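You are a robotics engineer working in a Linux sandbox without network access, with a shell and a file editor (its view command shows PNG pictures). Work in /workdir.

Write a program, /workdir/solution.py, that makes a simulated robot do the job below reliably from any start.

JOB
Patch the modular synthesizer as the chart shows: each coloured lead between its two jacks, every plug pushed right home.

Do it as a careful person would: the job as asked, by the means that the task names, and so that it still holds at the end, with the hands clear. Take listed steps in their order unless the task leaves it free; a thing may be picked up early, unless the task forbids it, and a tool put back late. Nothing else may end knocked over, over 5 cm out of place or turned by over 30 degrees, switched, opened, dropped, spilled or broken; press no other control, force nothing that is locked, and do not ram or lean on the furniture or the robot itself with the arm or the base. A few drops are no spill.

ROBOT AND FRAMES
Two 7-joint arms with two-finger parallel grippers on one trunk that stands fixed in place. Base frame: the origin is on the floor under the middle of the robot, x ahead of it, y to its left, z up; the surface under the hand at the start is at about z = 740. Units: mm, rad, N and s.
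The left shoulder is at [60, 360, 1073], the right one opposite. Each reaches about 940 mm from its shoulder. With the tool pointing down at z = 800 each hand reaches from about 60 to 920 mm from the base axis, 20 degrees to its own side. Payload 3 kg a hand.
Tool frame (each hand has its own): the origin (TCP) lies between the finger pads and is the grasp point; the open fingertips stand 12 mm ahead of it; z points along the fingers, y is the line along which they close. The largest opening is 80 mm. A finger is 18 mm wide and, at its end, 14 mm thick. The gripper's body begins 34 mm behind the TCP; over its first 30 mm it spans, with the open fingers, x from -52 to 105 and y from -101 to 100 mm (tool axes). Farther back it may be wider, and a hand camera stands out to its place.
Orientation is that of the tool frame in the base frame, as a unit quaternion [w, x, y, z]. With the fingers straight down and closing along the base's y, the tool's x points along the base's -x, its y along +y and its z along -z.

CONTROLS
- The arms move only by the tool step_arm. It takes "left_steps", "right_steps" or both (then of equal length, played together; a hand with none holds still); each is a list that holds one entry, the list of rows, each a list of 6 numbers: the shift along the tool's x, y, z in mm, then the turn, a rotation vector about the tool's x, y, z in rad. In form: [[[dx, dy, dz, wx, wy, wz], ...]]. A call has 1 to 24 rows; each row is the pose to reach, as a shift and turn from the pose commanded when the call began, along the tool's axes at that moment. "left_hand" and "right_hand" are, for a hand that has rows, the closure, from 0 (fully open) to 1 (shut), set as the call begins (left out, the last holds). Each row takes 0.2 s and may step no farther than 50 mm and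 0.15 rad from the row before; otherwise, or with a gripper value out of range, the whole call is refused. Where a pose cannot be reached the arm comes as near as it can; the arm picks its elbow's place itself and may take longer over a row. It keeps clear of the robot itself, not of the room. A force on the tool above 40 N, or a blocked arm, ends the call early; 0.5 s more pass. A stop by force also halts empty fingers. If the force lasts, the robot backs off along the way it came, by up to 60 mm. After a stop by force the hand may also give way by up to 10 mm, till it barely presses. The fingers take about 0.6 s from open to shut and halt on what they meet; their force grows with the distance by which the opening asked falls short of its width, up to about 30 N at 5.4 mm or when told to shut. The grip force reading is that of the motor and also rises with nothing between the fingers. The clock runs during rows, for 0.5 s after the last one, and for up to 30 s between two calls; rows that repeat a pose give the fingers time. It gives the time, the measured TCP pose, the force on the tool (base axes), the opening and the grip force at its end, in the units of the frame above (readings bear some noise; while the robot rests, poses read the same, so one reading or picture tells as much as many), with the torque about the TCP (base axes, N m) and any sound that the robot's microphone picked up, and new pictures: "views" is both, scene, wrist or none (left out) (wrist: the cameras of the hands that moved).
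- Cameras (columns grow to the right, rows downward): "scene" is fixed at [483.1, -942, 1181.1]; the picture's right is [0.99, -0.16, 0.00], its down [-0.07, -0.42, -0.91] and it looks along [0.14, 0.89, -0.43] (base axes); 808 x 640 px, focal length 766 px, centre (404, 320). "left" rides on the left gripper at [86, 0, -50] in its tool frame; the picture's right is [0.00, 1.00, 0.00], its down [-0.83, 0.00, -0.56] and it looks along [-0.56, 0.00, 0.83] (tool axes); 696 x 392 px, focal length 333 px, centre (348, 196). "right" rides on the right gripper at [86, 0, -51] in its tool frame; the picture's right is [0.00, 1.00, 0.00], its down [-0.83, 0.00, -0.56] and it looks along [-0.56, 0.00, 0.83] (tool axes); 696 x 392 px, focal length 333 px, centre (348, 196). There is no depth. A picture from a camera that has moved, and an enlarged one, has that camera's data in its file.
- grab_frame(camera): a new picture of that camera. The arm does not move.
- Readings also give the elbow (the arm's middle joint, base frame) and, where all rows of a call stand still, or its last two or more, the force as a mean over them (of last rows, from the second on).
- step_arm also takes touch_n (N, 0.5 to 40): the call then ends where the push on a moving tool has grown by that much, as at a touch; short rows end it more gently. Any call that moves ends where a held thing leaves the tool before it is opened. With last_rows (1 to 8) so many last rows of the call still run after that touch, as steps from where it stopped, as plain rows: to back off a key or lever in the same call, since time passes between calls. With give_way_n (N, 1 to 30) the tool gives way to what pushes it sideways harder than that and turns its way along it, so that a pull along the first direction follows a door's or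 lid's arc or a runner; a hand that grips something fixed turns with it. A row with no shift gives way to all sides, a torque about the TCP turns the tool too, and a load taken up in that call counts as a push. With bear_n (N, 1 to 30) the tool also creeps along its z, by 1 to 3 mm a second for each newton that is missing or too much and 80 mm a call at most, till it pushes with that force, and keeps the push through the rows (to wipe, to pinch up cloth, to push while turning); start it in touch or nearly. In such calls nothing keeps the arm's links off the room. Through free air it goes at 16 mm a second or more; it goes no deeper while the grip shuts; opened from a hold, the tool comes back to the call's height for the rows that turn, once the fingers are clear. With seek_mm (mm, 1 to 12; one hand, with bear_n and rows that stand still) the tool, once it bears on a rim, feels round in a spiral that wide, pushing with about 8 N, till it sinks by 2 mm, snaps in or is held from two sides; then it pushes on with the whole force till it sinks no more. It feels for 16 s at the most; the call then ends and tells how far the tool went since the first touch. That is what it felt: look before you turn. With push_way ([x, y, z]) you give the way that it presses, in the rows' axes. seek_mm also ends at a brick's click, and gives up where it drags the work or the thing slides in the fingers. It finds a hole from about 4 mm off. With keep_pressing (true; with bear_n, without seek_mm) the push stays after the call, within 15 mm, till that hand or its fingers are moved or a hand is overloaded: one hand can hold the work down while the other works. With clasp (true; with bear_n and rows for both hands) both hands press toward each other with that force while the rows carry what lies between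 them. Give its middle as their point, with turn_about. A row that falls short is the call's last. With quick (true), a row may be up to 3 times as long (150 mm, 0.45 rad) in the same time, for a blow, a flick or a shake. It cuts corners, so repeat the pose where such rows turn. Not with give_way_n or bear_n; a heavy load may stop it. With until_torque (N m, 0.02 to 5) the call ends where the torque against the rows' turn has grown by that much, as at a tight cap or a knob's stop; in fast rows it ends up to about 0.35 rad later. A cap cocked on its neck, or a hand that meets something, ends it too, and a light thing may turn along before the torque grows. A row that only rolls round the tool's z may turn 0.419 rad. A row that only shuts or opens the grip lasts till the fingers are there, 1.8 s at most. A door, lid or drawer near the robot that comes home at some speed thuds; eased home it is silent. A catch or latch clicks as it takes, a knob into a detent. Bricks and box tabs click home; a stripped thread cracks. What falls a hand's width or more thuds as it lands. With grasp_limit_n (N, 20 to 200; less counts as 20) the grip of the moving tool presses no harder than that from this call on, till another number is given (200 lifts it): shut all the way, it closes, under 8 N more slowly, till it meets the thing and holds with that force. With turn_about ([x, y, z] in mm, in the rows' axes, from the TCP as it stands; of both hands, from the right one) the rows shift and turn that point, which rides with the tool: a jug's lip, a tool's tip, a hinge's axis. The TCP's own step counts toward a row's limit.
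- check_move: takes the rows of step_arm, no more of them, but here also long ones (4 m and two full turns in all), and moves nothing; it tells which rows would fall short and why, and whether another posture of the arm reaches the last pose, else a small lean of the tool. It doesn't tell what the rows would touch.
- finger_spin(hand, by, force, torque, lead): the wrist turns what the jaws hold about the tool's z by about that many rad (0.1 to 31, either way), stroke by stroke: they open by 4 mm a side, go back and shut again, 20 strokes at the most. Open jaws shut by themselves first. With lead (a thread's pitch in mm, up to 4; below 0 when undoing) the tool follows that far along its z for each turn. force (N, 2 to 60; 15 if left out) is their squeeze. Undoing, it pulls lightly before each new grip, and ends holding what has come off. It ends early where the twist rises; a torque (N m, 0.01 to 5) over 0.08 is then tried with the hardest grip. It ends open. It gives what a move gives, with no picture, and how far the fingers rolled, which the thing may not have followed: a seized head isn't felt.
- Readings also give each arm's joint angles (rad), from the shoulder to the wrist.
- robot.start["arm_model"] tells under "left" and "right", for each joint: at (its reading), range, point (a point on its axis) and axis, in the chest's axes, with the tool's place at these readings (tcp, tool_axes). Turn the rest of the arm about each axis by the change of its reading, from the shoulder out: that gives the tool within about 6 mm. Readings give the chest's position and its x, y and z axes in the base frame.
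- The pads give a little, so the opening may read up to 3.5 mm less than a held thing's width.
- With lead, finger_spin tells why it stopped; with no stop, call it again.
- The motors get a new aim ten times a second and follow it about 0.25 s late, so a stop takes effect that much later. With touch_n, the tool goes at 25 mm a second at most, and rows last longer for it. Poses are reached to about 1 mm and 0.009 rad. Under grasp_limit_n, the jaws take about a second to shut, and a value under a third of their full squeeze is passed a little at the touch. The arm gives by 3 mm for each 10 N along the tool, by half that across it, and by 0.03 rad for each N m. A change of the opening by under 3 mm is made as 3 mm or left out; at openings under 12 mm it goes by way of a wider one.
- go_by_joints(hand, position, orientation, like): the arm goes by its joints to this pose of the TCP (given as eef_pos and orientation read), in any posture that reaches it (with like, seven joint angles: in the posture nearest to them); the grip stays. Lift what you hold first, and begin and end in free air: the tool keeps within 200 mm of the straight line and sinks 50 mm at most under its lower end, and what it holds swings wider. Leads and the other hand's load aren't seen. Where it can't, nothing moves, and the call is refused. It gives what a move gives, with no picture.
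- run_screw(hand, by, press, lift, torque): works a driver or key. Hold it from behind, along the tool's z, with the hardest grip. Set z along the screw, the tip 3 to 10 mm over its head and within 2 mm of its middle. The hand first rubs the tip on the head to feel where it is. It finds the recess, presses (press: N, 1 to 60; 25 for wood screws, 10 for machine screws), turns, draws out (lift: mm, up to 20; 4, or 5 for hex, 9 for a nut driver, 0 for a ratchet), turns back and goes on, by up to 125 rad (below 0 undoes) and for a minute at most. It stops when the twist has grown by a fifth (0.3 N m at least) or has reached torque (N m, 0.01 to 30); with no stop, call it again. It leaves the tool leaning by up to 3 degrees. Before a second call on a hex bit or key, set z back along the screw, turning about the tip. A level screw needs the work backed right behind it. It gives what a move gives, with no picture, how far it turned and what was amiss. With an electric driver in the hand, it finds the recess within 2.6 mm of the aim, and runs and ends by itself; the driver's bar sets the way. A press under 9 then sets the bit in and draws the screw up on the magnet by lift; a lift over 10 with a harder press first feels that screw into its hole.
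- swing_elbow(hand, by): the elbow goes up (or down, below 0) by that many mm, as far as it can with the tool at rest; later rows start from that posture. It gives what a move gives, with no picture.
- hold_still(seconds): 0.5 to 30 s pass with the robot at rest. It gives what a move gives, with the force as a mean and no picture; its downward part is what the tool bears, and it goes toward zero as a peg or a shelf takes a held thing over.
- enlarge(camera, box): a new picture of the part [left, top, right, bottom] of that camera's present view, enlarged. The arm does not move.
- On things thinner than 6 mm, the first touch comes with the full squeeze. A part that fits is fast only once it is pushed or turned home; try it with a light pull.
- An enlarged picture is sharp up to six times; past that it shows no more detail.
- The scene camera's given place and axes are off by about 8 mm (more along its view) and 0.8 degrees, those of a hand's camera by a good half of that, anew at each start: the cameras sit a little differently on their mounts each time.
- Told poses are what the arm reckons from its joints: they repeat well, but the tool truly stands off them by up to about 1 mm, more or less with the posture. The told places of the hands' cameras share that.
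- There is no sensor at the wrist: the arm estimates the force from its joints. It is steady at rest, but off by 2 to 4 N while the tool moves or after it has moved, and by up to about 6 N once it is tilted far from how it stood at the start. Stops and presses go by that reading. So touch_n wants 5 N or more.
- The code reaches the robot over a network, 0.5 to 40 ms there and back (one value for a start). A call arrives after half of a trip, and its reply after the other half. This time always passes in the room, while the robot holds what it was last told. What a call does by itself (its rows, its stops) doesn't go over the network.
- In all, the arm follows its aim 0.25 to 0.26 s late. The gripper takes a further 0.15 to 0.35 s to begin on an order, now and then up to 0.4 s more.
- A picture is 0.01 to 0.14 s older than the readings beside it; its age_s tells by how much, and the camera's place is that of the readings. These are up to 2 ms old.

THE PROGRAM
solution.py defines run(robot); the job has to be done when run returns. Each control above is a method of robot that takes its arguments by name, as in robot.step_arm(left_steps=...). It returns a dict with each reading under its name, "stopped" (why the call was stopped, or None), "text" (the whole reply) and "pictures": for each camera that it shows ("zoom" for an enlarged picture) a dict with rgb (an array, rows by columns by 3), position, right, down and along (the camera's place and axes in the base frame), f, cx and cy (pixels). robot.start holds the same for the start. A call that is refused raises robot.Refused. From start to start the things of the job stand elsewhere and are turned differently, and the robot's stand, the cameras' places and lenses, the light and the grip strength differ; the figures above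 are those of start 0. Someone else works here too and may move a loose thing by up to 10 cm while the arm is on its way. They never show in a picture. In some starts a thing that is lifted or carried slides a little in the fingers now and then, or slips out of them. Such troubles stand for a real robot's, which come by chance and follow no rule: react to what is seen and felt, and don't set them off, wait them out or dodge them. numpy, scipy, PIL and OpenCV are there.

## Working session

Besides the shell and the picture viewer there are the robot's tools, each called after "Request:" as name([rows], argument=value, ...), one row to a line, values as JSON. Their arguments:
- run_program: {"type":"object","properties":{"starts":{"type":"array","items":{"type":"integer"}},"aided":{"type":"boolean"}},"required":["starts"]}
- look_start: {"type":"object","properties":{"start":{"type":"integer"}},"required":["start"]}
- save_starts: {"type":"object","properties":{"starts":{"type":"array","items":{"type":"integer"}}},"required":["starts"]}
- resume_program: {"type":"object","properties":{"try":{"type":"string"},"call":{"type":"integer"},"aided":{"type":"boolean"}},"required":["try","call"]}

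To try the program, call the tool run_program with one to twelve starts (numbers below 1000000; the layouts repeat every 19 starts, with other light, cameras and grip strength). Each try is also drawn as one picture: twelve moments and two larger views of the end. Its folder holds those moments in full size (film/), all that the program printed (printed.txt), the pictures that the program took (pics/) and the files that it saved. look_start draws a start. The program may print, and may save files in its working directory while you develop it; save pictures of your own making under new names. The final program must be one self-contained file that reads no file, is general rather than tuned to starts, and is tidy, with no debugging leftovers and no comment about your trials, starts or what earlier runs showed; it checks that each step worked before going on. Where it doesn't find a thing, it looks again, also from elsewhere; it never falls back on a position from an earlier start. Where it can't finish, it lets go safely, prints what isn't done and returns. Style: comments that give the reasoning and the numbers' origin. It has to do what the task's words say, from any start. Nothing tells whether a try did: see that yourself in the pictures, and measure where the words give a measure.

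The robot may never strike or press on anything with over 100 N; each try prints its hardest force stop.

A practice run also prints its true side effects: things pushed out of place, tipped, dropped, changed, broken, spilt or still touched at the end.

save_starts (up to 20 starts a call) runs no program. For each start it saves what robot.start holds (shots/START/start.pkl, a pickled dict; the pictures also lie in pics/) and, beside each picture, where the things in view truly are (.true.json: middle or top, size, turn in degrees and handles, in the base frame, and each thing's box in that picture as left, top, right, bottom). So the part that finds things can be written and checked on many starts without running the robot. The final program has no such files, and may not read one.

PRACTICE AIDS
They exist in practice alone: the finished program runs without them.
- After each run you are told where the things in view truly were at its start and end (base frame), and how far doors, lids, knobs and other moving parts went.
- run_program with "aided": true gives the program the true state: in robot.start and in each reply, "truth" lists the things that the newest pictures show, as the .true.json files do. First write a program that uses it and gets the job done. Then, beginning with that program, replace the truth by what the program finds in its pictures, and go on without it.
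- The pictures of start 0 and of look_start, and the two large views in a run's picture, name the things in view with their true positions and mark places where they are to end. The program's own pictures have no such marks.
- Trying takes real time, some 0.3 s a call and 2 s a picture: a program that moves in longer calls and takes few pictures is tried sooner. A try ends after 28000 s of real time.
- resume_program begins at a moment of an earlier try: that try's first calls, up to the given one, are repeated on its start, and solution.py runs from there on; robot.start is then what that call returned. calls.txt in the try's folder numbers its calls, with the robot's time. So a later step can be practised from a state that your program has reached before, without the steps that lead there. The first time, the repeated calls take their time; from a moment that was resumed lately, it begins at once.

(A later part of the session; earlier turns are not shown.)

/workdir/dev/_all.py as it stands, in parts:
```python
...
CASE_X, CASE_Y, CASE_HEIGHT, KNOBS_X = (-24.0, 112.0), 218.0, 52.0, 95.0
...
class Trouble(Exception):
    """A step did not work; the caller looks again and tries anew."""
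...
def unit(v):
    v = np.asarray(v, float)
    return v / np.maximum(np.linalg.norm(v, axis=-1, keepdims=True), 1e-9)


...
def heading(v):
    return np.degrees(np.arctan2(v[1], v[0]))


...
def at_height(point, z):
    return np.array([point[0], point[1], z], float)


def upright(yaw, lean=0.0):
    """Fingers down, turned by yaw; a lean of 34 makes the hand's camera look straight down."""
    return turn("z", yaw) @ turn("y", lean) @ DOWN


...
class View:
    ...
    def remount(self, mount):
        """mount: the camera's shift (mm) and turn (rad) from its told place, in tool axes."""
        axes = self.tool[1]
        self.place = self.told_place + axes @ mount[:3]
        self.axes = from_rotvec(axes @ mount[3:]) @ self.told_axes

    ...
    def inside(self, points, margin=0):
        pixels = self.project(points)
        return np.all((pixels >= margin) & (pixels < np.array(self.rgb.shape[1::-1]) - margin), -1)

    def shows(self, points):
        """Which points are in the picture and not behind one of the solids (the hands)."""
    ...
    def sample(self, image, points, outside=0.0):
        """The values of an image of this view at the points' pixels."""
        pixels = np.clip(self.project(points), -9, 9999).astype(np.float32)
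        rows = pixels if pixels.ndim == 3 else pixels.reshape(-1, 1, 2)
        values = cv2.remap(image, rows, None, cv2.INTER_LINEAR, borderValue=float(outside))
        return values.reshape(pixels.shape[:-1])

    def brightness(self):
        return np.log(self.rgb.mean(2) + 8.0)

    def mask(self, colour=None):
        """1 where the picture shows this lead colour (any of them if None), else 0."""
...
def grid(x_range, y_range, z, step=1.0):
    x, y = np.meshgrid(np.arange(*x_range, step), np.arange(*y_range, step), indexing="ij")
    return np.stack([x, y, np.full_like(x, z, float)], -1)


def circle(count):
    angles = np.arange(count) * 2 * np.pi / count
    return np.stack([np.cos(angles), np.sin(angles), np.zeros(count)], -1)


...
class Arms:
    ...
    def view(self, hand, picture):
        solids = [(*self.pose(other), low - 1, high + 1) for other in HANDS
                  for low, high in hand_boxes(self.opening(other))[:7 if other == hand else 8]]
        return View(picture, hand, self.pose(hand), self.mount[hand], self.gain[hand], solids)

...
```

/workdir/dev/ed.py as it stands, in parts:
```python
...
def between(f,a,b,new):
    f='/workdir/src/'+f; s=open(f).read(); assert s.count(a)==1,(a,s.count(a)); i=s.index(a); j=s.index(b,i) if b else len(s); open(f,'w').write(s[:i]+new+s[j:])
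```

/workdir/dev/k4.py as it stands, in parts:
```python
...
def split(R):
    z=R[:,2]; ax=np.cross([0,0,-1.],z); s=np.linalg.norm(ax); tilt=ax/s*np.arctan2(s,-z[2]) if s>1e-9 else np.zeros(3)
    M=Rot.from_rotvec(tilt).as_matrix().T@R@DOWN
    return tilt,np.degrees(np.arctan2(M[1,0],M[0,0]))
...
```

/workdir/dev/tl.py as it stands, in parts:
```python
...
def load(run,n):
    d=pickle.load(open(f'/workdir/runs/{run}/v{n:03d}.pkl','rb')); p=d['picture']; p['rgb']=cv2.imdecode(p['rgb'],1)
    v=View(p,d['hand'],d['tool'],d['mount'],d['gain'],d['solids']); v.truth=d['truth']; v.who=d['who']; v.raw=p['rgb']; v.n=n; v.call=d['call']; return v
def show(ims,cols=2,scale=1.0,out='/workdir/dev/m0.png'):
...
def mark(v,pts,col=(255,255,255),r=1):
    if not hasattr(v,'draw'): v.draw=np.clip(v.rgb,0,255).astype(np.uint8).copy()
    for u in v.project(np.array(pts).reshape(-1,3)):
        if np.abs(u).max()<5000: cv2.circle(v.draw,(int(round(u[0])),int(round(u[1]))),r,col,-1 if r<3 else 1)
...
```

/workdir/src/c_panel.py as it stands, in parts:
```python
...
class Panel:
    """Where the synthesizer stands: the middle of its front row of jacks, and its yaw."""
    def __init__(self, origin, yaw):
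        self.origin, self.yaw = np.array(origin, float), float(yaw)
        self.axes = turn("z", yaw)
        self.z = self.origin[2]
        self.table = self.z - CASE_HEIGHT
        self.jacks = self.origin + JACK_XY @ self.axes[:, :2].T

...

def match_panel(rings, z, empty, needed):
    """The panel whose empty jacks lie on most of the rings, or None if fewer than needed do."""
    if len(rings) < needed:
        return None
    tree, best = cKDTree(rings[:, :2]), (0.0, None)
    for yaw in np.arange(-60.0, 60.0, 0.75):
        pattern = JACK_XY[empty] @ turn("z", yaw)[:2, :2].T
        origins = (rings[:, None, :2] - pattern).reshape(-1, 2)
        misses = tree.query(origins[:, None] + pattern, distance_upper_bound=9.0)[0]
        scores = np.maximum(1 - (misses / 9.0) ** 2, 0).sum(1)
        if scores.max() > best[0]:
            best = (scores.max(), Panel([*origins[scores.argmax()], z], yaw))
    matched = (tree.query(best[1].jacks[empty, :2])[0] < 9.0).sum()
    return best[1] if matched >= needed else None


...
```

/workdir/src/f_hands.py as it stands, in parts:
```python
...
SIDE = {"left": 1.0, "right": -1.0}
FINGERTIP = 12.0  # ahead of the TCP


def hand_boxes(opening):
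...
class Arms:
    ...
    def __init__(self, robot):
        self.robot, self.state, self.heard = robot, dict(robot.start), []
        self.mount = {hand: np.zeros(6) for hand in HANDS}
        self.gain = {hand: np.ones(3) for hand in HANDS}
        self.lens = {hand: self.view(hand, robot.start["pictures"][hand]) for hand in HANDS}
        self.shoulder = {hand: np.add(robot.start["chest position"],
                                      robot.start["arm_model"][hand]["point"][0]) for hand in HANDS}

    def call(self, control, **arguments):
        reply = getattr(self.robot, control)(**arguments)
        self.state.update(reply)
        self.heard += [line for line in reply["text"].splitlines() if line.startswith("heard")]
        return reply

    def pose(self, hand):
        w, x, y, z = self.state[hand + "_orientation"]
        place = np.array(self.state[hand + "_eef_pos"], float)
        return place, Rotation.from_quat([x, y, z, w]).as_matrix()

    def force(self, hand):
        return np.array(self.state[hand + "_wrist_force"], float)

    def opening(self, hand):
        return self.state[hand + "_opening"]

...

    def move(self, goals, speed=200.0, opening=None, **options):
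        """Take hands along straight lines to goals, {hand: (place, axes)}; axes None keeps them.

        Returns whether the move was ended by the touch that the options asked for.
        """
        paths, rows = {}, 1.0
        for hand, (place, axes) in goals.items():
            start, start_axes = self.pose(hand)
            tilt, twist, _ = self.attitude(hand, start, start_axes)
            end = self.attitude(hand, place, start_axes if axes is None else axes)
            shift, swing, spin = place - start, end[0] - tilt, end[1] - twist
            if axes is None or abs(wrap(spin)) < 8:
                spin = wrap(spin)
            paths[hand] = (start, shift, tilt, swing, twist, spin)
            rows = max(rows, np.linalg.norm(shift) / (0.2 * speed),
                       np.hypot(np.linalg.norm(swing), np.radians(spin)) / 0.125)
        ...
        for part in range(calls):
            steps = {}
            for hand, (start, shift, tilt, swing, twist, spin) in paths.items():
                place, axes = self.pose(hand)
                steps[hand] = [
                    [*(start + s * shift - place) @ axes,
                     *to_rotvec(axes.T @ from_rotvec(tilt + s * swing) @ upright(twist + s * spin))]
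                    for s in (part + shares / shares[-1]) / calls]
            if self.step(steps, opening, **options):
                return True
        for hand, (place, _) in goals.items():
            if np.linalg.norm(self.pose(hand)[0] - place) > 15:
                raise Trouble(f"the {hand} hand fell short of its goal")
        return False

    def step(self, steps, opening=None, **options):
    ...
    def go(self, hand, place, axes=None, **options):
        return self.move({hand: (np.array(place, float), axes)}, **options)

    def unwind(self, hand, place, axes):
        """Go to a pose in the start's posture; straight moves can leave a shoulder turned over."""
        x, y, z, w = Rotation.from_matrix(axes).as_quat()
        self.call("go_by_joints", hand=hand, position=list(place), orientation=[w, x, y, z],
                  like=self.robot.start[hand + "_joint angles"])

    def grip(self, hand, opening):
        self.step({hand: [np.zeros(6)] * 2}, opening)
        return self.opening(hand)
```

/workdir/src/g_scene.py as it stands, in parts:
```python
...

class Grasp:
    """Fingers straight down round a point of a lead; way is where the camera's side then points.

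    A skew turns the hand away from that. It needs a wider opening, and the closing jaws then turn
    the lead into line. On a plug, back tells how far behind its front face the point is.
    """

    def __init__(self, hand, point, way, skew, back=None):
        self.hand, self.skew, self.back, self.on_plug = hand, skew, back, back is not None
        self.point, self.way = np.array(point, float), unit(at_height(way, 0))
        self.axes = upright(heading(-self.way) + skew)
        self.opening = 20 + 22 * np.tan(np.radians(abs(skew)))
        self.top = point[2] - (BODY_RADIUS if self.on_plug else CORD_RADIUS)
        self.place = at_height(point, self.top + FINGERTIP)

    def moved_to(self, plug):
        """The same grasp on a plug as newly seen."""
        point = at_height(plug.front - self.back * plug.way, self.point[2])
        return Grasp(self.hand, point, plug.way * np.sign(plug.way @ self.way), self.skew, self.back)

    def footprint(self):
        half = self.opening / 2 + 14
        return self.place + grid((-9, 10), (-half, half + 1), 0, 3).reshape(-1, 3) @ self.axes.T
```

View /workdir/dev/m0.png

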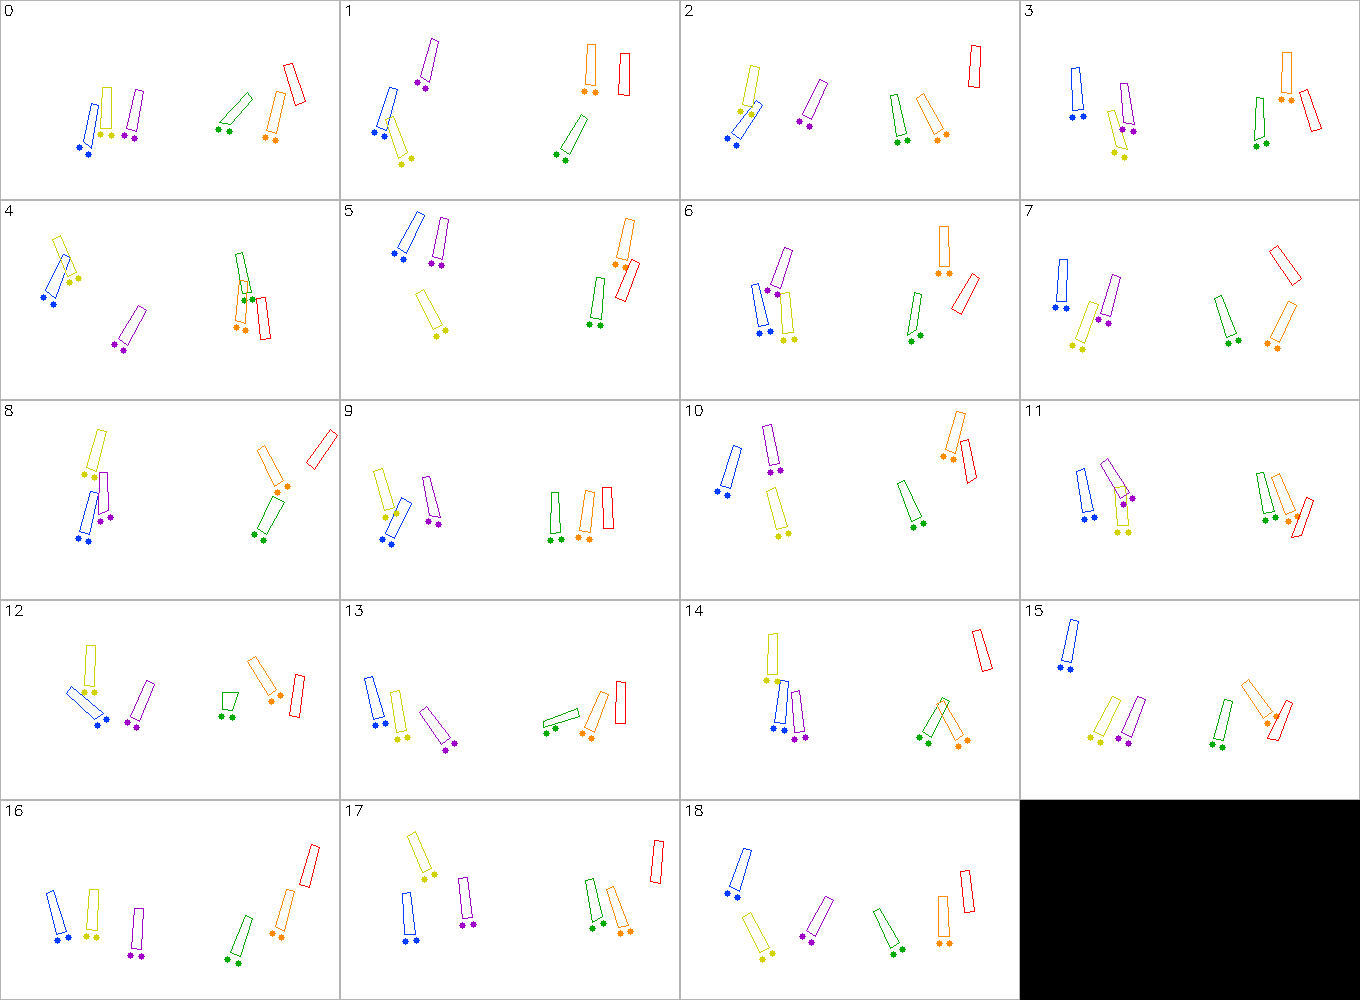

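```bash
cd /workdir/dev; cat > t5.py <<'E'
from tl import *
import re
def discs(view,z,xr,yr,radius,out=1.8,inn=1.6,thr=0.07):
    points = grid(xr, yr, z)
    plan = cv2.GaussianBlur(view.sample(view.brightness(), points), (0, 0), 0.7)
    def shifted(offset):
        move = np.float32([[1, 0, -offset[1]], [0, 1, -offset[0]]])
        return cv2.warpAffine(plan, move, plan.shape[::-1])
    steps = [shifted(way * (radius + out)) - shifted(way * (radius - inn)) for way in circle(10)]
    score = np.sort(steps, axis=0)[2] * view.inside(points, 8)
    k=(score > thr) & (score >= cv2.dilate(score, np.ones((13, 13))))
    return points[k],score[k]
L=[]
for R,ns in (('013_start10',(2,3,4,5)),('013_start2',(2,3))):
  for n in ns:
    v=load(R,n); p,s=discs(v,792.4+8,(500,950),(-400,400),9,5,3,.5); mark(v,p,(255,0,0),4); L.append(v); print(R,n,v.who,np.c_[p[:,:2],s].round(1).tolist())
for R,who in (('013_start2','check_plugs'),):
    ns=[int(m[1]) for m in re.finditer(r'v(\d+) \w+ %s f=333'%who,open(f'../runs/{R}/log.txt').read())][:2]
    for n in ns:
        v=load(R,n); p,s=discs(v,792.4+8,(500,950),(-400,400),9,5,3,.5); mark(v,p,(255,0,0),4); mark(v,discs(v,792.4,(500,950),(-400,400),6.2)[0],(0,255,0),4); L.append(v); print(R,n,v.who,np.c_[p[:,:2],s].round(1).tolist())
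show(L,2,1.0)
E
python3 t5.py
```

```text
013_start10 2 find_panel []
013_start10 3 find_panel [[702.0, -214.0, 0.6], [715.0, -215.0, 0.7], [810.0, -118.0, 0.9]]
013_start10 4 find_panel [[751.0, 206.0, 0.8], [770.0, 205.0, 0.8], [785.0, 204.0, 0.8], [796.0, 203.0, 0.8], [811.0, 202.0, 0.8], [826.0, 201.0, 0.7], [828.0, -43.0, 1.6], [833.0, 22.0, 1.3], [837.0, 91.0, 1.4], [844.0, -63.0, 1.0], [846.0, 199.0, 0.5], [847.0, 160.0, 1.2], [850.0, 13.0, 0.7], [856.0, 85.0, 0.9], [862.0, 157.0, 1.1], [865.0, 198.0, 0.5]]
013_start10 5 find_panel [[716.0, -210.0, 0.9], [728.0, -211.0, 0.9], [743.0, -212.0, 0.9], [757.0, -213.0, 0.8], [772.0, -214.0, 0.8], [785.0, -215.0, 0.8], [799.0, -216.0, 0.7], [800.0, -179.0, 1.4], [805.0, -117.0, 1.5], [809.0, -55.0, 1.5], [812.0, -217.0, 0.7], [813.0, -182.0, 1.2], [813.0, 8.0, 1.4], [816.0, -114.0, 1.0], [821.0, -47.0, 0.8], [828.0, 19.0, 0.9]]
013_start2 2 find_panel [[666.0, 198.0, 0.6], [774.0, -117.0, 1.3], [776.0, -50.0, 1.3], [776.0, 21.0, 1.3], [780.0, 88.0, 1.3]]
013_start2 3 find_panel [[656.0, -216.0, 0.6], [708.0, -217.0, 0.9], [768.0, -48.0, 1.3], [769.0, -111.0, 1.2], [769.0, 17.0, 1.4], [771.0, 88.0, 1.4]]
013_start2 223 check_plugs [[616.0, -49.0, 0.6], [633.0, -90.0, 0.5], [637.0, -74.0, 0.6], [685.0, -19.0, 0.5], [693.0, 201.0, 0.6], [721.0, 200.0, 0.5], [735.0, 200.0, 1.0], [756.0, 199.0, 0.8], [767.0, 200.0, 0.5], [774.0, 95.0, 0.6], [775.0, -31.0, 0.9], [778.0, 32.0, 1.1], [778.0, 161.0, 0.6]]
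013_start2 224 check_plugs [[663.0, -80.0, 0.6], [665.0, -213.0, 0.6], [681.0, -213.0, 0.5], [726.0, -214.0, 0.8], [741.0, -214.0, 0.8], [771.0, -176.0, 0.5], [773.0, -43.0, 1.1], [791.0, -214.0, 0.6]]
```

View /workdir/dev/m0.png

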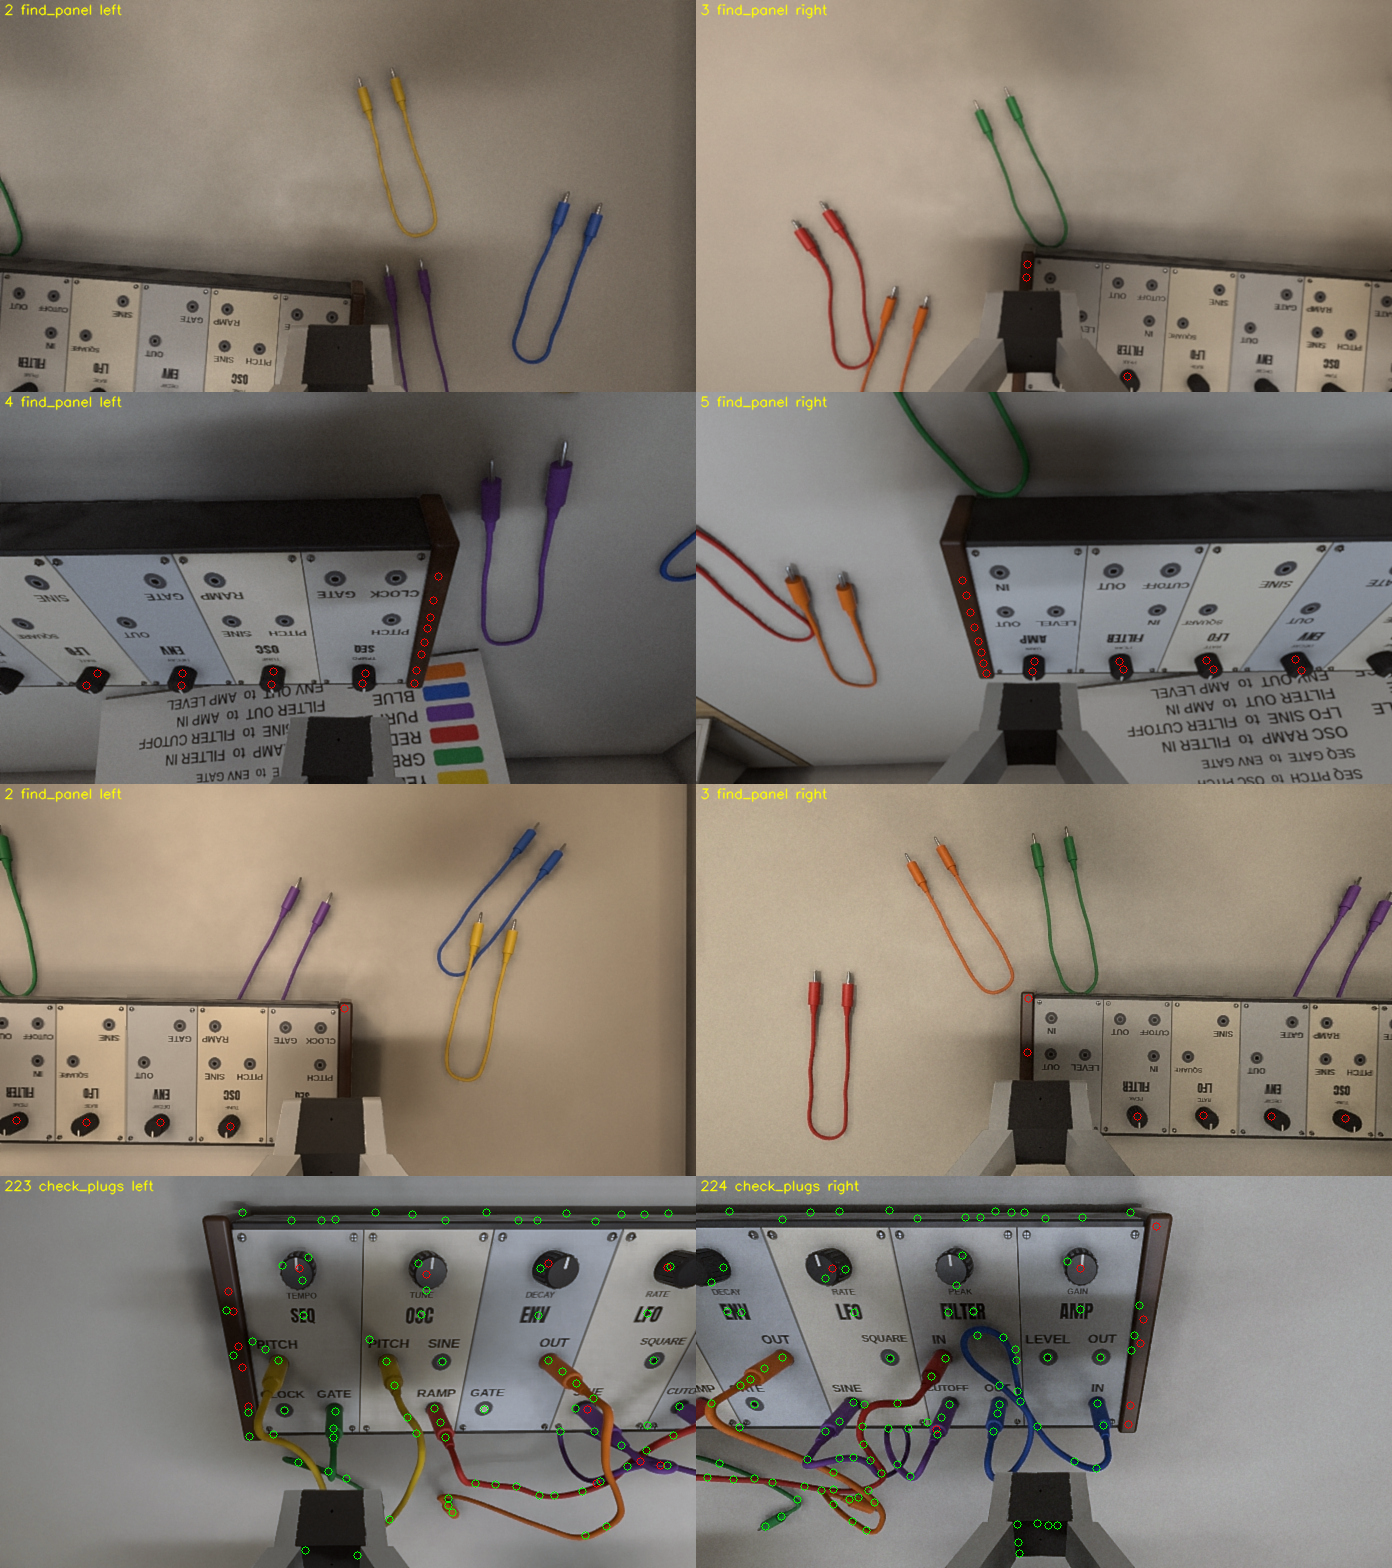

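```bash
cd /workdir/dev; cat >> ../src/c_panel.py <<'E'


def panel_plan(views, panel, margin=0):
    """The fine detail of the panel's plane in its own axes, at 2 mm a pixel, less leads and hands."""
    points = grid((CASE_X[0] - margin, CASE_X[1] + margin), (-CASE_Y - margin, CASE_Y + margin), 0, 2.0)
    points = panel.origin + points @ panel.axes.T
    total, count = 0.0, 0.0
    for view in views:
        plan = view.sample(cv2.GaussianBlur(view.brightness(), (0, 0), 1.0), points)
        shown = view.shows(points) & (view.sample(view.mask(), points) < 0.1)
        shown = cv2.erode(np.float32(shown), np.ones((5, 5)))
        total += np.clip(plan - cv2.GaussianBlur(plan, (0, 0), 2.0), -0.15, 0.15) * shown
        count += shown
    return total / np.maximum(count, 1)


def track_panel(views, panel, known):
    """Where the panel is now, by sliding its known plan over the views; the same if it stands still.

    It may have gone 130 mm and 30 degrees, a little more than anyone is said to move a thing.
    """
    margin, rim = 190, 30  # the rim, in pixels, gives the plan room to turn
    seen = panel_plan(views, panel, margin)
    known = np.pad(known, rim)
    pivot = (rim + CASE_Y / 2, rim - CASE_X[0] / 2)
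    still = (margin // 2 - rim,) * 2
    best = (0.0, None)
    for yaw in sorted(np.arange(-30, 30.1, 0.5), key=abs):
        turned = cv2.warpAffine(known, cv2.getRotationMatrix2D(pivot, yaw, 1), known.shape[::-1])
        scores = cv2.matchTemplate(seen, turned, cv2.TM_CCORR) / (known ** 2).sum()
        if yaw == 0:
            in_place = scores[still]
        shift = 2.0 * np.subtract(np.unravel_index(scores.argmax(), scores.shape), still)
        if scores.max() > best[0]:
            best = (scores.max(), Panel(panel.origin + panel.axes[:, :2] @ shift, panel.yaw + yaw))
    return best, in_place
E
cat > t5.py <<'E'
from tl import *
import re
for R in ('013_start0','013_start10','013_start12','013_start5'):
    log=open(f'../runs/{R}/log.txt').read()
    ns=[int(m[1]) for m in re.finditer(r'v(\d+) \w+ find_panel',log)][2:]
    d=pickle.load(open(sorted(glob.glob(f'../runs/{R}/state*'))[0],'rb')); P=Panel(*d['panel'])
    vs=[load(R,n) for n in ns]
    for v in vs: v.remount(d['mount'][v.hand])
    known=panel_plan(vs,P)
    if R=='013_start0': cv2.imwrite('m1.png',cv2.resize(np.clip(128+known*800,0,255),None,fx=4,fy=4))
    rounds=log.split('== round')[1:]
    for k in list(range(0,len(rounds),5))+[1]:
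        ns=[int(m[1]) for m in re.finditer(r'v(\d+) \w+ survey',rounds[k])][:2]
        if not ns: continue
        t=time.time(); vs=[load(R,n) for n in ns]
        (s,Q),ip=track_panel(vs,P,known)
        W=Panel(P.origin+[-50,68,0],P.yaw+7); (s2,Q2),ip2=track_panel(vs,W,known)
        print(R[4:],k+1,'%.2f %.2f'%(s,ip),(Q.origin-P.origin)[:2],Q.yaw-P.yaw,'| %.2f %.2f'%(s2,ip2),(Q2.origin-P.origin)[:2],round(Q2.yaw-P.yaw,1),'%.1fs'%(time.time()-t))
E
python3 t5.py
```

```text
start0 1 0.79 0.79 [0. 0.] 0.0 | 0.67 0.03 [0.14 0.46] -0.0 3.7s
start0 6 0.60 0.01 [-61.11 -43.29] 20.0 | 0.58 0.03 [-62.03 -44.87] 20.0 3.6s
start0 11 0.57 0.01 [-61.11 -43.29] 20.0 | 0.57 0.02 [-62.03 -44.87] 20.0 3.4s
start0 16 0.54 0.01 [-61.11 -43.29] 20.0 | 0.54 0.02 [-62.03 -44.87] 20.5 3.3s
start0 21 0.54 0.01 [-61.11 -43.29] 20.0 | 0.53 0.02 [-62.03 -44.87] 20.5 3.3s
start0 26 0.54 0.01 [-61.11 -43.29] 20.0 | 0.54 0.02 [-62.03 -44.87] 20.0 3.3s
start0 31 0.54 0.01 [-61.07 -45.29] 20.5 | 0.53 0.02 [-62.03 -44.87] 20.5 3.3s
start0 2 0.68 0.01 [-61.11 -43.29] 20.0 | 0.64 0.02 [-62.03 -44.87] 20.5 3.3s
start10 1 0.24 0.22 [-1.99  0.15] 0.0 | 0.23 0.01 [-0.61  0.35] 0.0 3.2s
start10 6 0.17 0.14 [-1.99  0.15] 0.0 | 0.15 0.02 [-0.61  0.35] 0.0 3.2s
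start10 11 0.18 0.12 [-1.99  0.15] 0.0 | 0.15 0.02 [-2.51 -1.75] 0.0 3.3s
start10 16 0.15 0.15 [-1.99  0.15] 0.0 | 0.15 0.02 [-0.61  0.35] 0.0 3.1s
start10 21 0.19 0.13 [-1.99  0.15] 0.0 | 0.16 0.02 [-2.51 -1.75] 0.0 3.2s
start10 26 0.17 0.12 [-2.14 -1.85] 0.0 | 0.15 0.02 [-2.51 -1.75] 0.0 3.2s
start10 31 0.15 0.13 [-1.99  0.15] 0.0 | 0.14 0.01 [-0.61  0.35] 0.0 3.5s
start10 36 0.15 0.14 [-1.99  0.15] 0.0 | 0.15 0.01 [-0.61  0.35] 0.0 3.5s
start10 41 0.17 0.13 [-1.99  0.15] 0.0 | 0.15 0.01 [-2.51 -1.75] 0.0 3.3s
start10 46 0.13 0.13 [-1.99  0.15] 0.0 | 0.14 0.01 [-0.61  0.35] 0.0 3.4s
start10 51 0.13 0.01 [-111.52  120.44] -26.0 | 0.12 0.03 [-156.19   28.72] -23.0 3.5s
start10 56 0.13 0.01 [-111.38  122.44] -26.5 | 0.13 0.02 [-156.19   28.72] -23.0 3.4s
start10 2 0.25 0.17 [-1.99  0.15] 0.0 | 0.21 0.02 [-2.51 -1.75] 0.0 3.2s
start12 1 0.53 0.53 [0. 0.] 0.0 | 0.44 0.02 [-0.88 -0.29] -0.0 3.9s
start12 6 0.45 0.45 [0. 0.] 0.0 | 0.39 0.03 [-0.88 -0.29] -0.0 3.4s
start12 11 0.43 0.43 [0. 0.] 0.0 | 0.40 0.03 [-0.88 -0.29] -0.0 3.2s
start12 16 0.45 0.45 [0. 0.] 0.0 | 0.41 0.03 [-0.88 -0.29] -0.0 3.2s
start12 21 0.39 0.39 [0. 0.] 0.0 | 0.38 0.03 [-0.88 -0.29] -0.0 3.3s
start12 26 0.43 0.43 [0. 0.] 0.0 | 0.41 0.03 [-0.88 -0.29] -0.0 3.5s
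start12 31 0.41 0.41 [0. 0.] 0.0 | 0.38 0.03 [-0.88 -0.29] -0.0 3.4s
start12 36 0.36 0.36 [0. 0.] 0.0 | 0.34 0.03 [-0.88 -0.29] -0.0 3.6s
start12 41 0.36 0.36 [0. 0.] 0.0 | 0.34 0.03 [-0.88 -0.29] -0.0 3.3s
start12 46 0.36 0.36 [-2.   -0.01] 0.0 | 0.35 0.03 [-0.88 -0.29] -0.0 3.3s
start12 2 0.51 0.51 [0. 0.] 0.0 | 0.43 0.02 [-0.88 -0.29] -0.0 3.3s
start5 1 0.56 0.56 [0. 0.] 0.0 | 0.52 0.02 [0.34 0.61] -0.0 3.5s
start5 6 0.50 0.50 [0. 0.] 0.0 | 0.45 0.03 [0.34 0.61] -0.0 3.4s
start5 11 0.41 0.41 [0. 0.] 0.0 | 0.37 0.03 [0.34 0.61] -0.0 3.3s
start5 16 0.41 0.41 [0. 0.] 0.0 | 0.36 0.02 [0.34 0.61] -0.0 3.1s
start5 21 0.39 0.39 [0. 0.] 0.0 | 0.36 0.02 [0.34 0.61] -0.0 3.3s
start5 26 0.37 0.37 [0. 0.] 0.0 | 0.34 0.02 [0.34 0.61] -0.0 3.5s
start5 31 0.40 0.40 [0. 0.] 0.0 | 0.33 0.02 [0.34 0.61] -0.0 3.4s
start5 2 0.53 0.52 [-0.05  2.  ] 0.0 | 0.50 0.03 [0.34 0.61] -0.0 3.4s[ WARN:0@2.386] global loadsave.cpp:1063 imwrite_ Unsupported depth image for selected encoder is fallbacked to CV_8U.
```

```bash
cd /workdir/dev; cat ed.py; cat > ed1.py <<'E'
from ed import *
import re
# ---- panel
between('c_panel.py','def track_panel(','ZZZ','') if False else None
s=open('../src/c_panel.py').read()
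s=s[:s.index('def track_panel(')]+'''def track_panel(views, panel, known):
    """Where the panel is now, found by sliding its known plan over the views.

    It may have gone 130 mm and turned 30 degrees, a little more than anyone is said to move a thing.
    """
    reach, rim = 65, 30  # pixels; the rim gives the plan room to turn
    seen, known = panel_plan(views, panel, 2 * (reach + rim)), np.pad(known, rim)
    pivot = (rim + CASE_Y / 2, rim - CASE_X[0] / 2)
    yaws = np.arange(-60, 61) / 2
    turned = [cv2.warpAffine(known, cv2.getRotationMatrix2D(pivot, yaw, 1), known.shape[::-1])
              for yaw in yaws]
    scores = np.array([cv2.matchTemplate(seen, plan, cv2.TM_CCORR) for plan in turned]) / (known ** 2).sum()
    # A score is the share of the plan that is seen again; chance alone gives a few hundredths.
    unmoved = scores[59:62, reach - 1:reach + 2, reach - 1:reach + 2].max()
    if scores.max() < max(0.08, 1.4 * unmoved):
        return panel
    yaw, *shift = np.unravel_index(scores.argmax(), scores.shape)
    return Panel(panel.origin + panel.axes[:, :2] @ np.subtract(shift, reach) * 2, panel.yaw + yaws[yaw])
'''
s=s.replace('''def match_panel(rings, z, empty, needed):
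    """The panel whose empty jacks lie on most of the rings, or None if fewer than needed do."""
    if len(rings) < needed:''','''def match_panel(rings, z):
    """The panel whose jacks lie on most of the rings, or None if too few do."""
    needed = 11  # shifted along itself, the pattern matches 9 jacks at the most
    if len(rings) < needed:''').replace('JACK_XY[empty] @','JACK_XY @').replace('best[1].jacks[empty, :2]','best[1].jacks[:, :2]')
open('../src/c_panel.py','w').write(s)

# ---- hands
s=open('../src/f_hands.py').read()
s=s.replace('''        self.robot, self.state, self.heard = robot, dict(robot.start), []
''','''        self.robot, self.state, self.heard = robot, dict(robot.start), []
        self.wall = np.inf  # the y of the wall on the left, once it has been seen
        self.strain = {}  # for a hand that presses, how far its aim lies beyond where it stands
''')
s=s.replace('''    def pose(self, hand):''','''    def count(self, sound):
        """How often this sound has been heard so far."""
        return sum(sound in line for line in self.heard)

    def pose(self, hand):''')
s=s.replace('''    def move(self, goals''','''    def within_reach(self, hand, place):
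        """The place, drawn in toward the shoulder as far as the hand, turned as it is, needs."""
        place, axes = np.array(place, float), self.pose(hand)[1]
        while np.linalg.norm(place - 207 * axes[:, 2] - self.shoulder[hand]) > 760:
            place += 10 * unit(self.shoulder[hand] - place)
        return place

    def move(self, goals''')
s=s.replace('''        paths, rows = {}, 1.0
''','''        paths, rows = {}, 1.0
        self.relax(*goals)
''')
s=s.replace('''            if self.step(steps, opening, **options):
                return True
''','''            if self.step(steps, opening, **options):
                return True
            # The forearm touches the wall with the elbow 90 mm from it. Up is also in.
            if "left" in goals and self.state["left_elbow"][1] > max(self.wall - 150, 400):
                self.call("swing_elbow", hand="left", by=150)
''')
s=s[:s.index('    def unwind(')]+'''    def unwind(self, hand, place, axes):
        """Go to a pose in the start's posture, elbow up; straight moves that tilt swing it out."""
        x, y, z, w = Rotation.from_matrix(axes).as_quat()
        try:
            stopped = self.call("go_by_joints", hand=hand, position=list(place), orientation=[w, x, y, z],
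                                like=self.robot.start[hand + "_joint angles"])["stopped"]
        except self.robot.Refused:
            stopped = self.go(hand, place, axes, speed=150)
        if stopped:
            raise Trouble(stopped)

    def grip(self, hand, opening):
        self.relax(hand)
        self.step({hand: [np.zeros(6)] * 2}, opening)
        return self.opening(hand)

    def press(self, hand, force, travel, unloaded):
        """Push straight down till the force has grown by that much from its unloaded reading.

        The push ends early if the hand sinks by more than travel, and stays till the hand is next
        moved. The arm gives about 1 mm to 2 N, but aslant, and the side force that comes of it
        would jam a plug; so each step also goes a little with the side force.
        """
        start, axes = self.pose(hand)
        aim, snaps = start.copy(), self.count("snap")
        for _ in range(25):
            load = self.force(hand) - unloaded
            missing = (force if self.count("snap") == snaps else HOME_FORCE) - load[2]
            if missing < 0 or start[2] - self.pose(hand)[0][2] > travel:
                break
            shift = np.append(0.2 * load[:2], -np.clip((14 - load[2]) / 3, 1.5, 3.5))
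            self.strain.pop(hand, None)  # a stop by force takes the strain away
            self.step({hand: [[*shift @ axes, 0, 0, 0]] * 2})
            aim += shift
            self.strain[hand] = aim - self.pose(hand)[0]

    def relax(self, *hands):
        for hand in set(hands) & set(self.strain):
            back = -self.strain.pop(hand) @ self.pose(hand)[1]
            self.step({hand: [[*share * back, 0, 0, 0] for share in (0.5, 1.0)]})
'''
s=s.replace('''FINGERTIP = 12.0  # ahead of the TCP
''','''FINGERTIP = 12.0  # ahead of the TCP
HOME_FORCE = 18.0  # takes a plug that has snapped in to its stop; it slides in the pads at about 23
''')
open('../src/f_hands.py','w').write(s)

# ---- grasp
s=open('../src/g_scene.py').read()
s=s[:s.index('class Grasp:')]+'''class Grasp:
    """Fingers straight down round a point of a lead; way is where the camera's side then points.

    A skew turns the hand away from that. It needs a wider opening, and the closing jaws then turn
    the lead into line.
    """

    def __init__(self, hand, point, way, skew, radius=CORD_RADIUS):
        self.hand, self.skew, self.plug = hand, skew, None
        self.point, self.way = np.array(point, float), unit(at_height(way, 0))
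        self.axes = upright(heading(-self.way) + skew)
        self.opening = 20 + 22 * np.tan(np.radians(abs(skew)))
        self.floor = point[2] - radius
        self.place = at_height(point, self.floor + FINGERTIP)

    def footprint(self):
        half = self.opening / 2 + 14
        return self.place + grid((-9, 10), (-half, half + 1), 0, 3).reshape(-1, 3) @ self.axes.T


class PlugGrasp(Grasp):
    """A grasp this far back from a plug's front face, the camera on the pin's side (1) or not (-1)."""

    def __init__(self, hand, plug, back, facing, skew):
        super().__init__(hand, plug.front - back * plug.way, facing * plug.way, skew, BODY_RADIUS)
        self.plug, self.back, self.facing = plug, back, facing

    def moved_to(self, plug, skew):
        return PlugGrasp(self.hand, plug, self.back, self.facing, skew)
'''
open('../src/g_scene.py','w').write(s)
E
python3 ed1.py; cat ../src/e_plug.py
```

```text
def sub(f,a,b):
    f='/workdir/src/'+f; s=open(f).read(); assert s.count(a)==1,(f,a,s.count(a)); open(f,'w').write(s.replace(a,b))
def between(f,a,b,new):
    f='/workdir/src/'+f; s=open(f).read(); assert s.count(a)==1,(a,s.count(a)); i=s.index(a); j=s.index(b,i) if b else len(s); open(f,'w').write(s[:i]+new+s[j:])


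# ---------------------------------------------------------------------------- plugs

class Plug:
    """A plug's pose: the middle of its body's front face and the way its pin points."""

    def __init__(self, front, way, match=1.0):
        self.front, self.way, self.match = np.array(front, float), unit(way), match

    @property
    def tip(self):
        return self.front + PIN * self.way

    @property
    def middle(self):
        return self.front - BODY / 2 * self.way

    def seen_from(self, tool):
        return Plug((self.front - tool[0]) @ tool[1], self.way @ tool[1], self.match)

    def carried_by(self, tool):
        return Plug(tool[0] + tool[1] @ self.front, tool[1] @ self.way, self.match)


def outline(eye, plug):
    """Points on a plug's coloured outline as seen from eye, and their outward normals.

    The pin is bare metal and hardly shows against table or panel, so it is left out.
    """
    sight = unit(plug.middle - eye)
    side = unit(np.cross(plug.way, sight))
    ahead = unit(plug.way - (plug.way @ sight) * sight)
    rim = np.cross(plug.way, side)
    rim *= np.sign(rim @ ahead + 1e-9)
    slant = abs(plug.way @ sight)
    rings = [(back, BODY_RADIUS) for back in np.arange(1.5, BODY - 1, 1.5)]
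    hidden = 1.5 + 4.0 * slant / np.sqrt(1.001 - slant ** 2)  # of the sleeve, by the body's edge
    rings += [(BODY + back, 3.7 - 0.13 * back) for back in np.arange(hidden, SLEEVE - 0.9, 1.5)]
    points = [plug.front - back * plug.way + sign * radius * side
              for back, radius in rings for sign in (-1, 1)]
    normals = [sign * side for _ in rings for sign in (-1, 1)]
    for share in (0.1, 0.3, 0.45, 0.55, 0.65, 0.75, 0.82):
        rest = np.sqrt(1 - share ** 2)
        for sign in (-1, 1):
            spoke = BODY_RADIUS * (sign * share * side + rest * rim)
            normal = unit(sign * share * slant * side + rest * ahead)
            if share > 0.4 or plug.way @ sight > 0:  # else the pin is in front of the rim
                points.append(plug.front + spoke)
                normals.append(normal)
            if share > 0.7:  # the shoulder, beside the sleeve
                points.append(plug.front - BODY * plug.way - spoke)
                normals.append(-normal)
    return np.array(points), np.array(normals)


def find_edges(view, colour, points, normals, reach):
    """How far along each normal (mm) the colour ends, nearest to the point; NaN if it doesn't."""
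    pixel = np.linalg.norm(points[0] - view.place) / view.f
    step = pixel / 2
    offsets = np.arange(-np.ceil(reach / step) - 8, np.ceil(reach / step) + 9) * step
    lines = points[:, None] + normals[:, None] * offsets[:, None]
    inside = cv2.blur(view.sample(view.mask(colour), lines), (5, 1))
    ends = (inside[:, :-1] >= 0.5) & (inside[:, 1:] < 0.5) & (np.abs(offsets[1:]) <= reach + pixel)
    end = np.where(ends, np.abs(offsets[1:]), np.inf).argmin(1)
    # The mask's border moves with blur and shade; the steepest change beside it does not.
    channels = [view.sample(np.ascontiguousarray(view.rgb[..., k]), lines) for k in range(3)]
    change = cv2.GaussianBlur(np.linalg.norm(np.diff(channels, axis=2), axis=0), (7, 1), 1.5)
    beside = np.abs(np.arange(change.shape[1]) - end[:, None]) <= 3
    weight = np.where(beside, change, 0) ** 4 + beside * 1e-9
    found = weight @ (offsets[1:] - step / 2) / weight.sum(1)
    return np.where(ends.any(1), found, np.nan)


def fit_plug(views, colour, guess, doubts, reach=4.0):
    """Fit a plug to its outline in the views, starting from guess.

    doubts(plug) gives what else is known about it, as errors in standard deviations. The result's
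    match is the share of the outline in sight that lies on an edge of the colour.
    """
    across = np.linalg.svd(guess.way[None])[2][1:]

    def posed(x):
        return Plug(guess.front + x[:3], guess.way + x[3:5] / 20 @ across)

    x, match = np.zeros(5), 0.0
    for reach in (reach, reach, reach / 2, reach / 2, 1.0, 0.7):
        plug, edges, in_sight = posed(x), [], 0
        for view in views:
            points, normals = outline(view.place, plug)
            shown = view.shows(points + normals)
            in_sight += shown.sum()
            offsets = find_edges(view, colour, points, normals, reach)
            used = shown & np.isfinite(offsets)
            arms = points[used] - plug.front
            edges.append((arms, normals[used], offsets[used]))
        arms, normals, offsets = (np.concatenate(part) for part in zip(*edges))
        if len(offsets) < 8:
            return Plug(guess.front, guess.way, 0.0)

        def misses(x):
            moved = posed(x)
            swing = np.cross(plug.way, moved.way)
            shifts = moved.front - plug.front + np.cross(swing, arms)
            return (shifts * normals).sum(1) - offsets

        scale = max(reach / 3, 0.2)
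        x = least_squares(lambda x: np.append(np.arctan(misses(x) / scale) * scale / 0.3,
                                              doubts(posed(x))), x).x
        match = (np.abs(misses(x)) < 0.6).sum() / max(in_sight, 1)
    return Plug(posed(x).front, posed(x).way, match)


def lying_at(z):
    """What is known of a plug that lies on a top at z: it may have one end on a cord."""
    return lambda plug: [(plug.front[2] - z - BODY_RADIUS) / 1.5, plug.way[2] / 0.06]


def fit_standing(view, colour, jack):
    """The plug that stands in the jack at this place; only its height is open."""
    def doubts(plug):
        return [*(plug.front - jack) / [0.3, 0.3, 20.0], *plug.way[:2] / 0.03]

    return max((fit_plug([view], colour, Plug(jack + proud * UP, -UP), doubts, 3.0)
                for proud in (0, 4, 8)), key=lambda plug: plug.match)


def find_plugs(view, colour, z):
    """The plugs of this colour that lie on a top at z, the best match first."""
    corners = view.on_plane([[0, 0], [695, 0], [0, 391], [695, 391]], z)
    low, high = np.clip([corners.min(0), corners.max(0)], [200, -620, z], [1000, 620, z])
    if min(high[:2] - low[:2]) < 30:
        return []
    points = grid((low[0], high[0]), (low[1], high[1]), z + BODY_RADIUS)
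    mask = view.mask(colour)
    thick = cv2.blur(view.sample(mask, points), (7, 7))
    count, labels = cv2.connectedComponents(np.uint8(thick > 0.85))
    plugs = []
    for label in range(1, count):
        blob = points[labels == label]
        if not 8 < len(blob) < 900:
            continue
        shifts = grid((-9, 10), (-9, 10), 0, 1.5).reshape(-1, 1, 3)
        best = (0.0, None)
        for angle in range(0, 360, 8):
            plug = Plug(blob.mean(0) + BODY / 2 * level(angle), level(angle))
            edge, normals = outline(view.place, plug)
            cord = plug.front - np.arange(BODY, BODY + SLEEVE + 6, 2.0)[:, None] * plug.way
            step = (view.sample(mask, edge - 1.8 * normals + shifts)
                    * (1 - view.sample(mask, edge + 1.8 * normals + shifts))).mean(1)
            scores = step * (0.4 + 0.6 * view.sample(mask, cord + shifts).mean(1))
            if scores.max() > best[0]:
                best = (scores.max(), Plug(plug.front + shifts[scores.argmax(), 0], plug.way))
        if best[0] > 0.55:
            plug = fit_plug([view], colour, best[1], lying_at(z), 2.0)
            plugs.append(Plug(plug.front, plug.way, best[0]))
    return sorted(plugs, key=lambda plug: -plug.match)
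```

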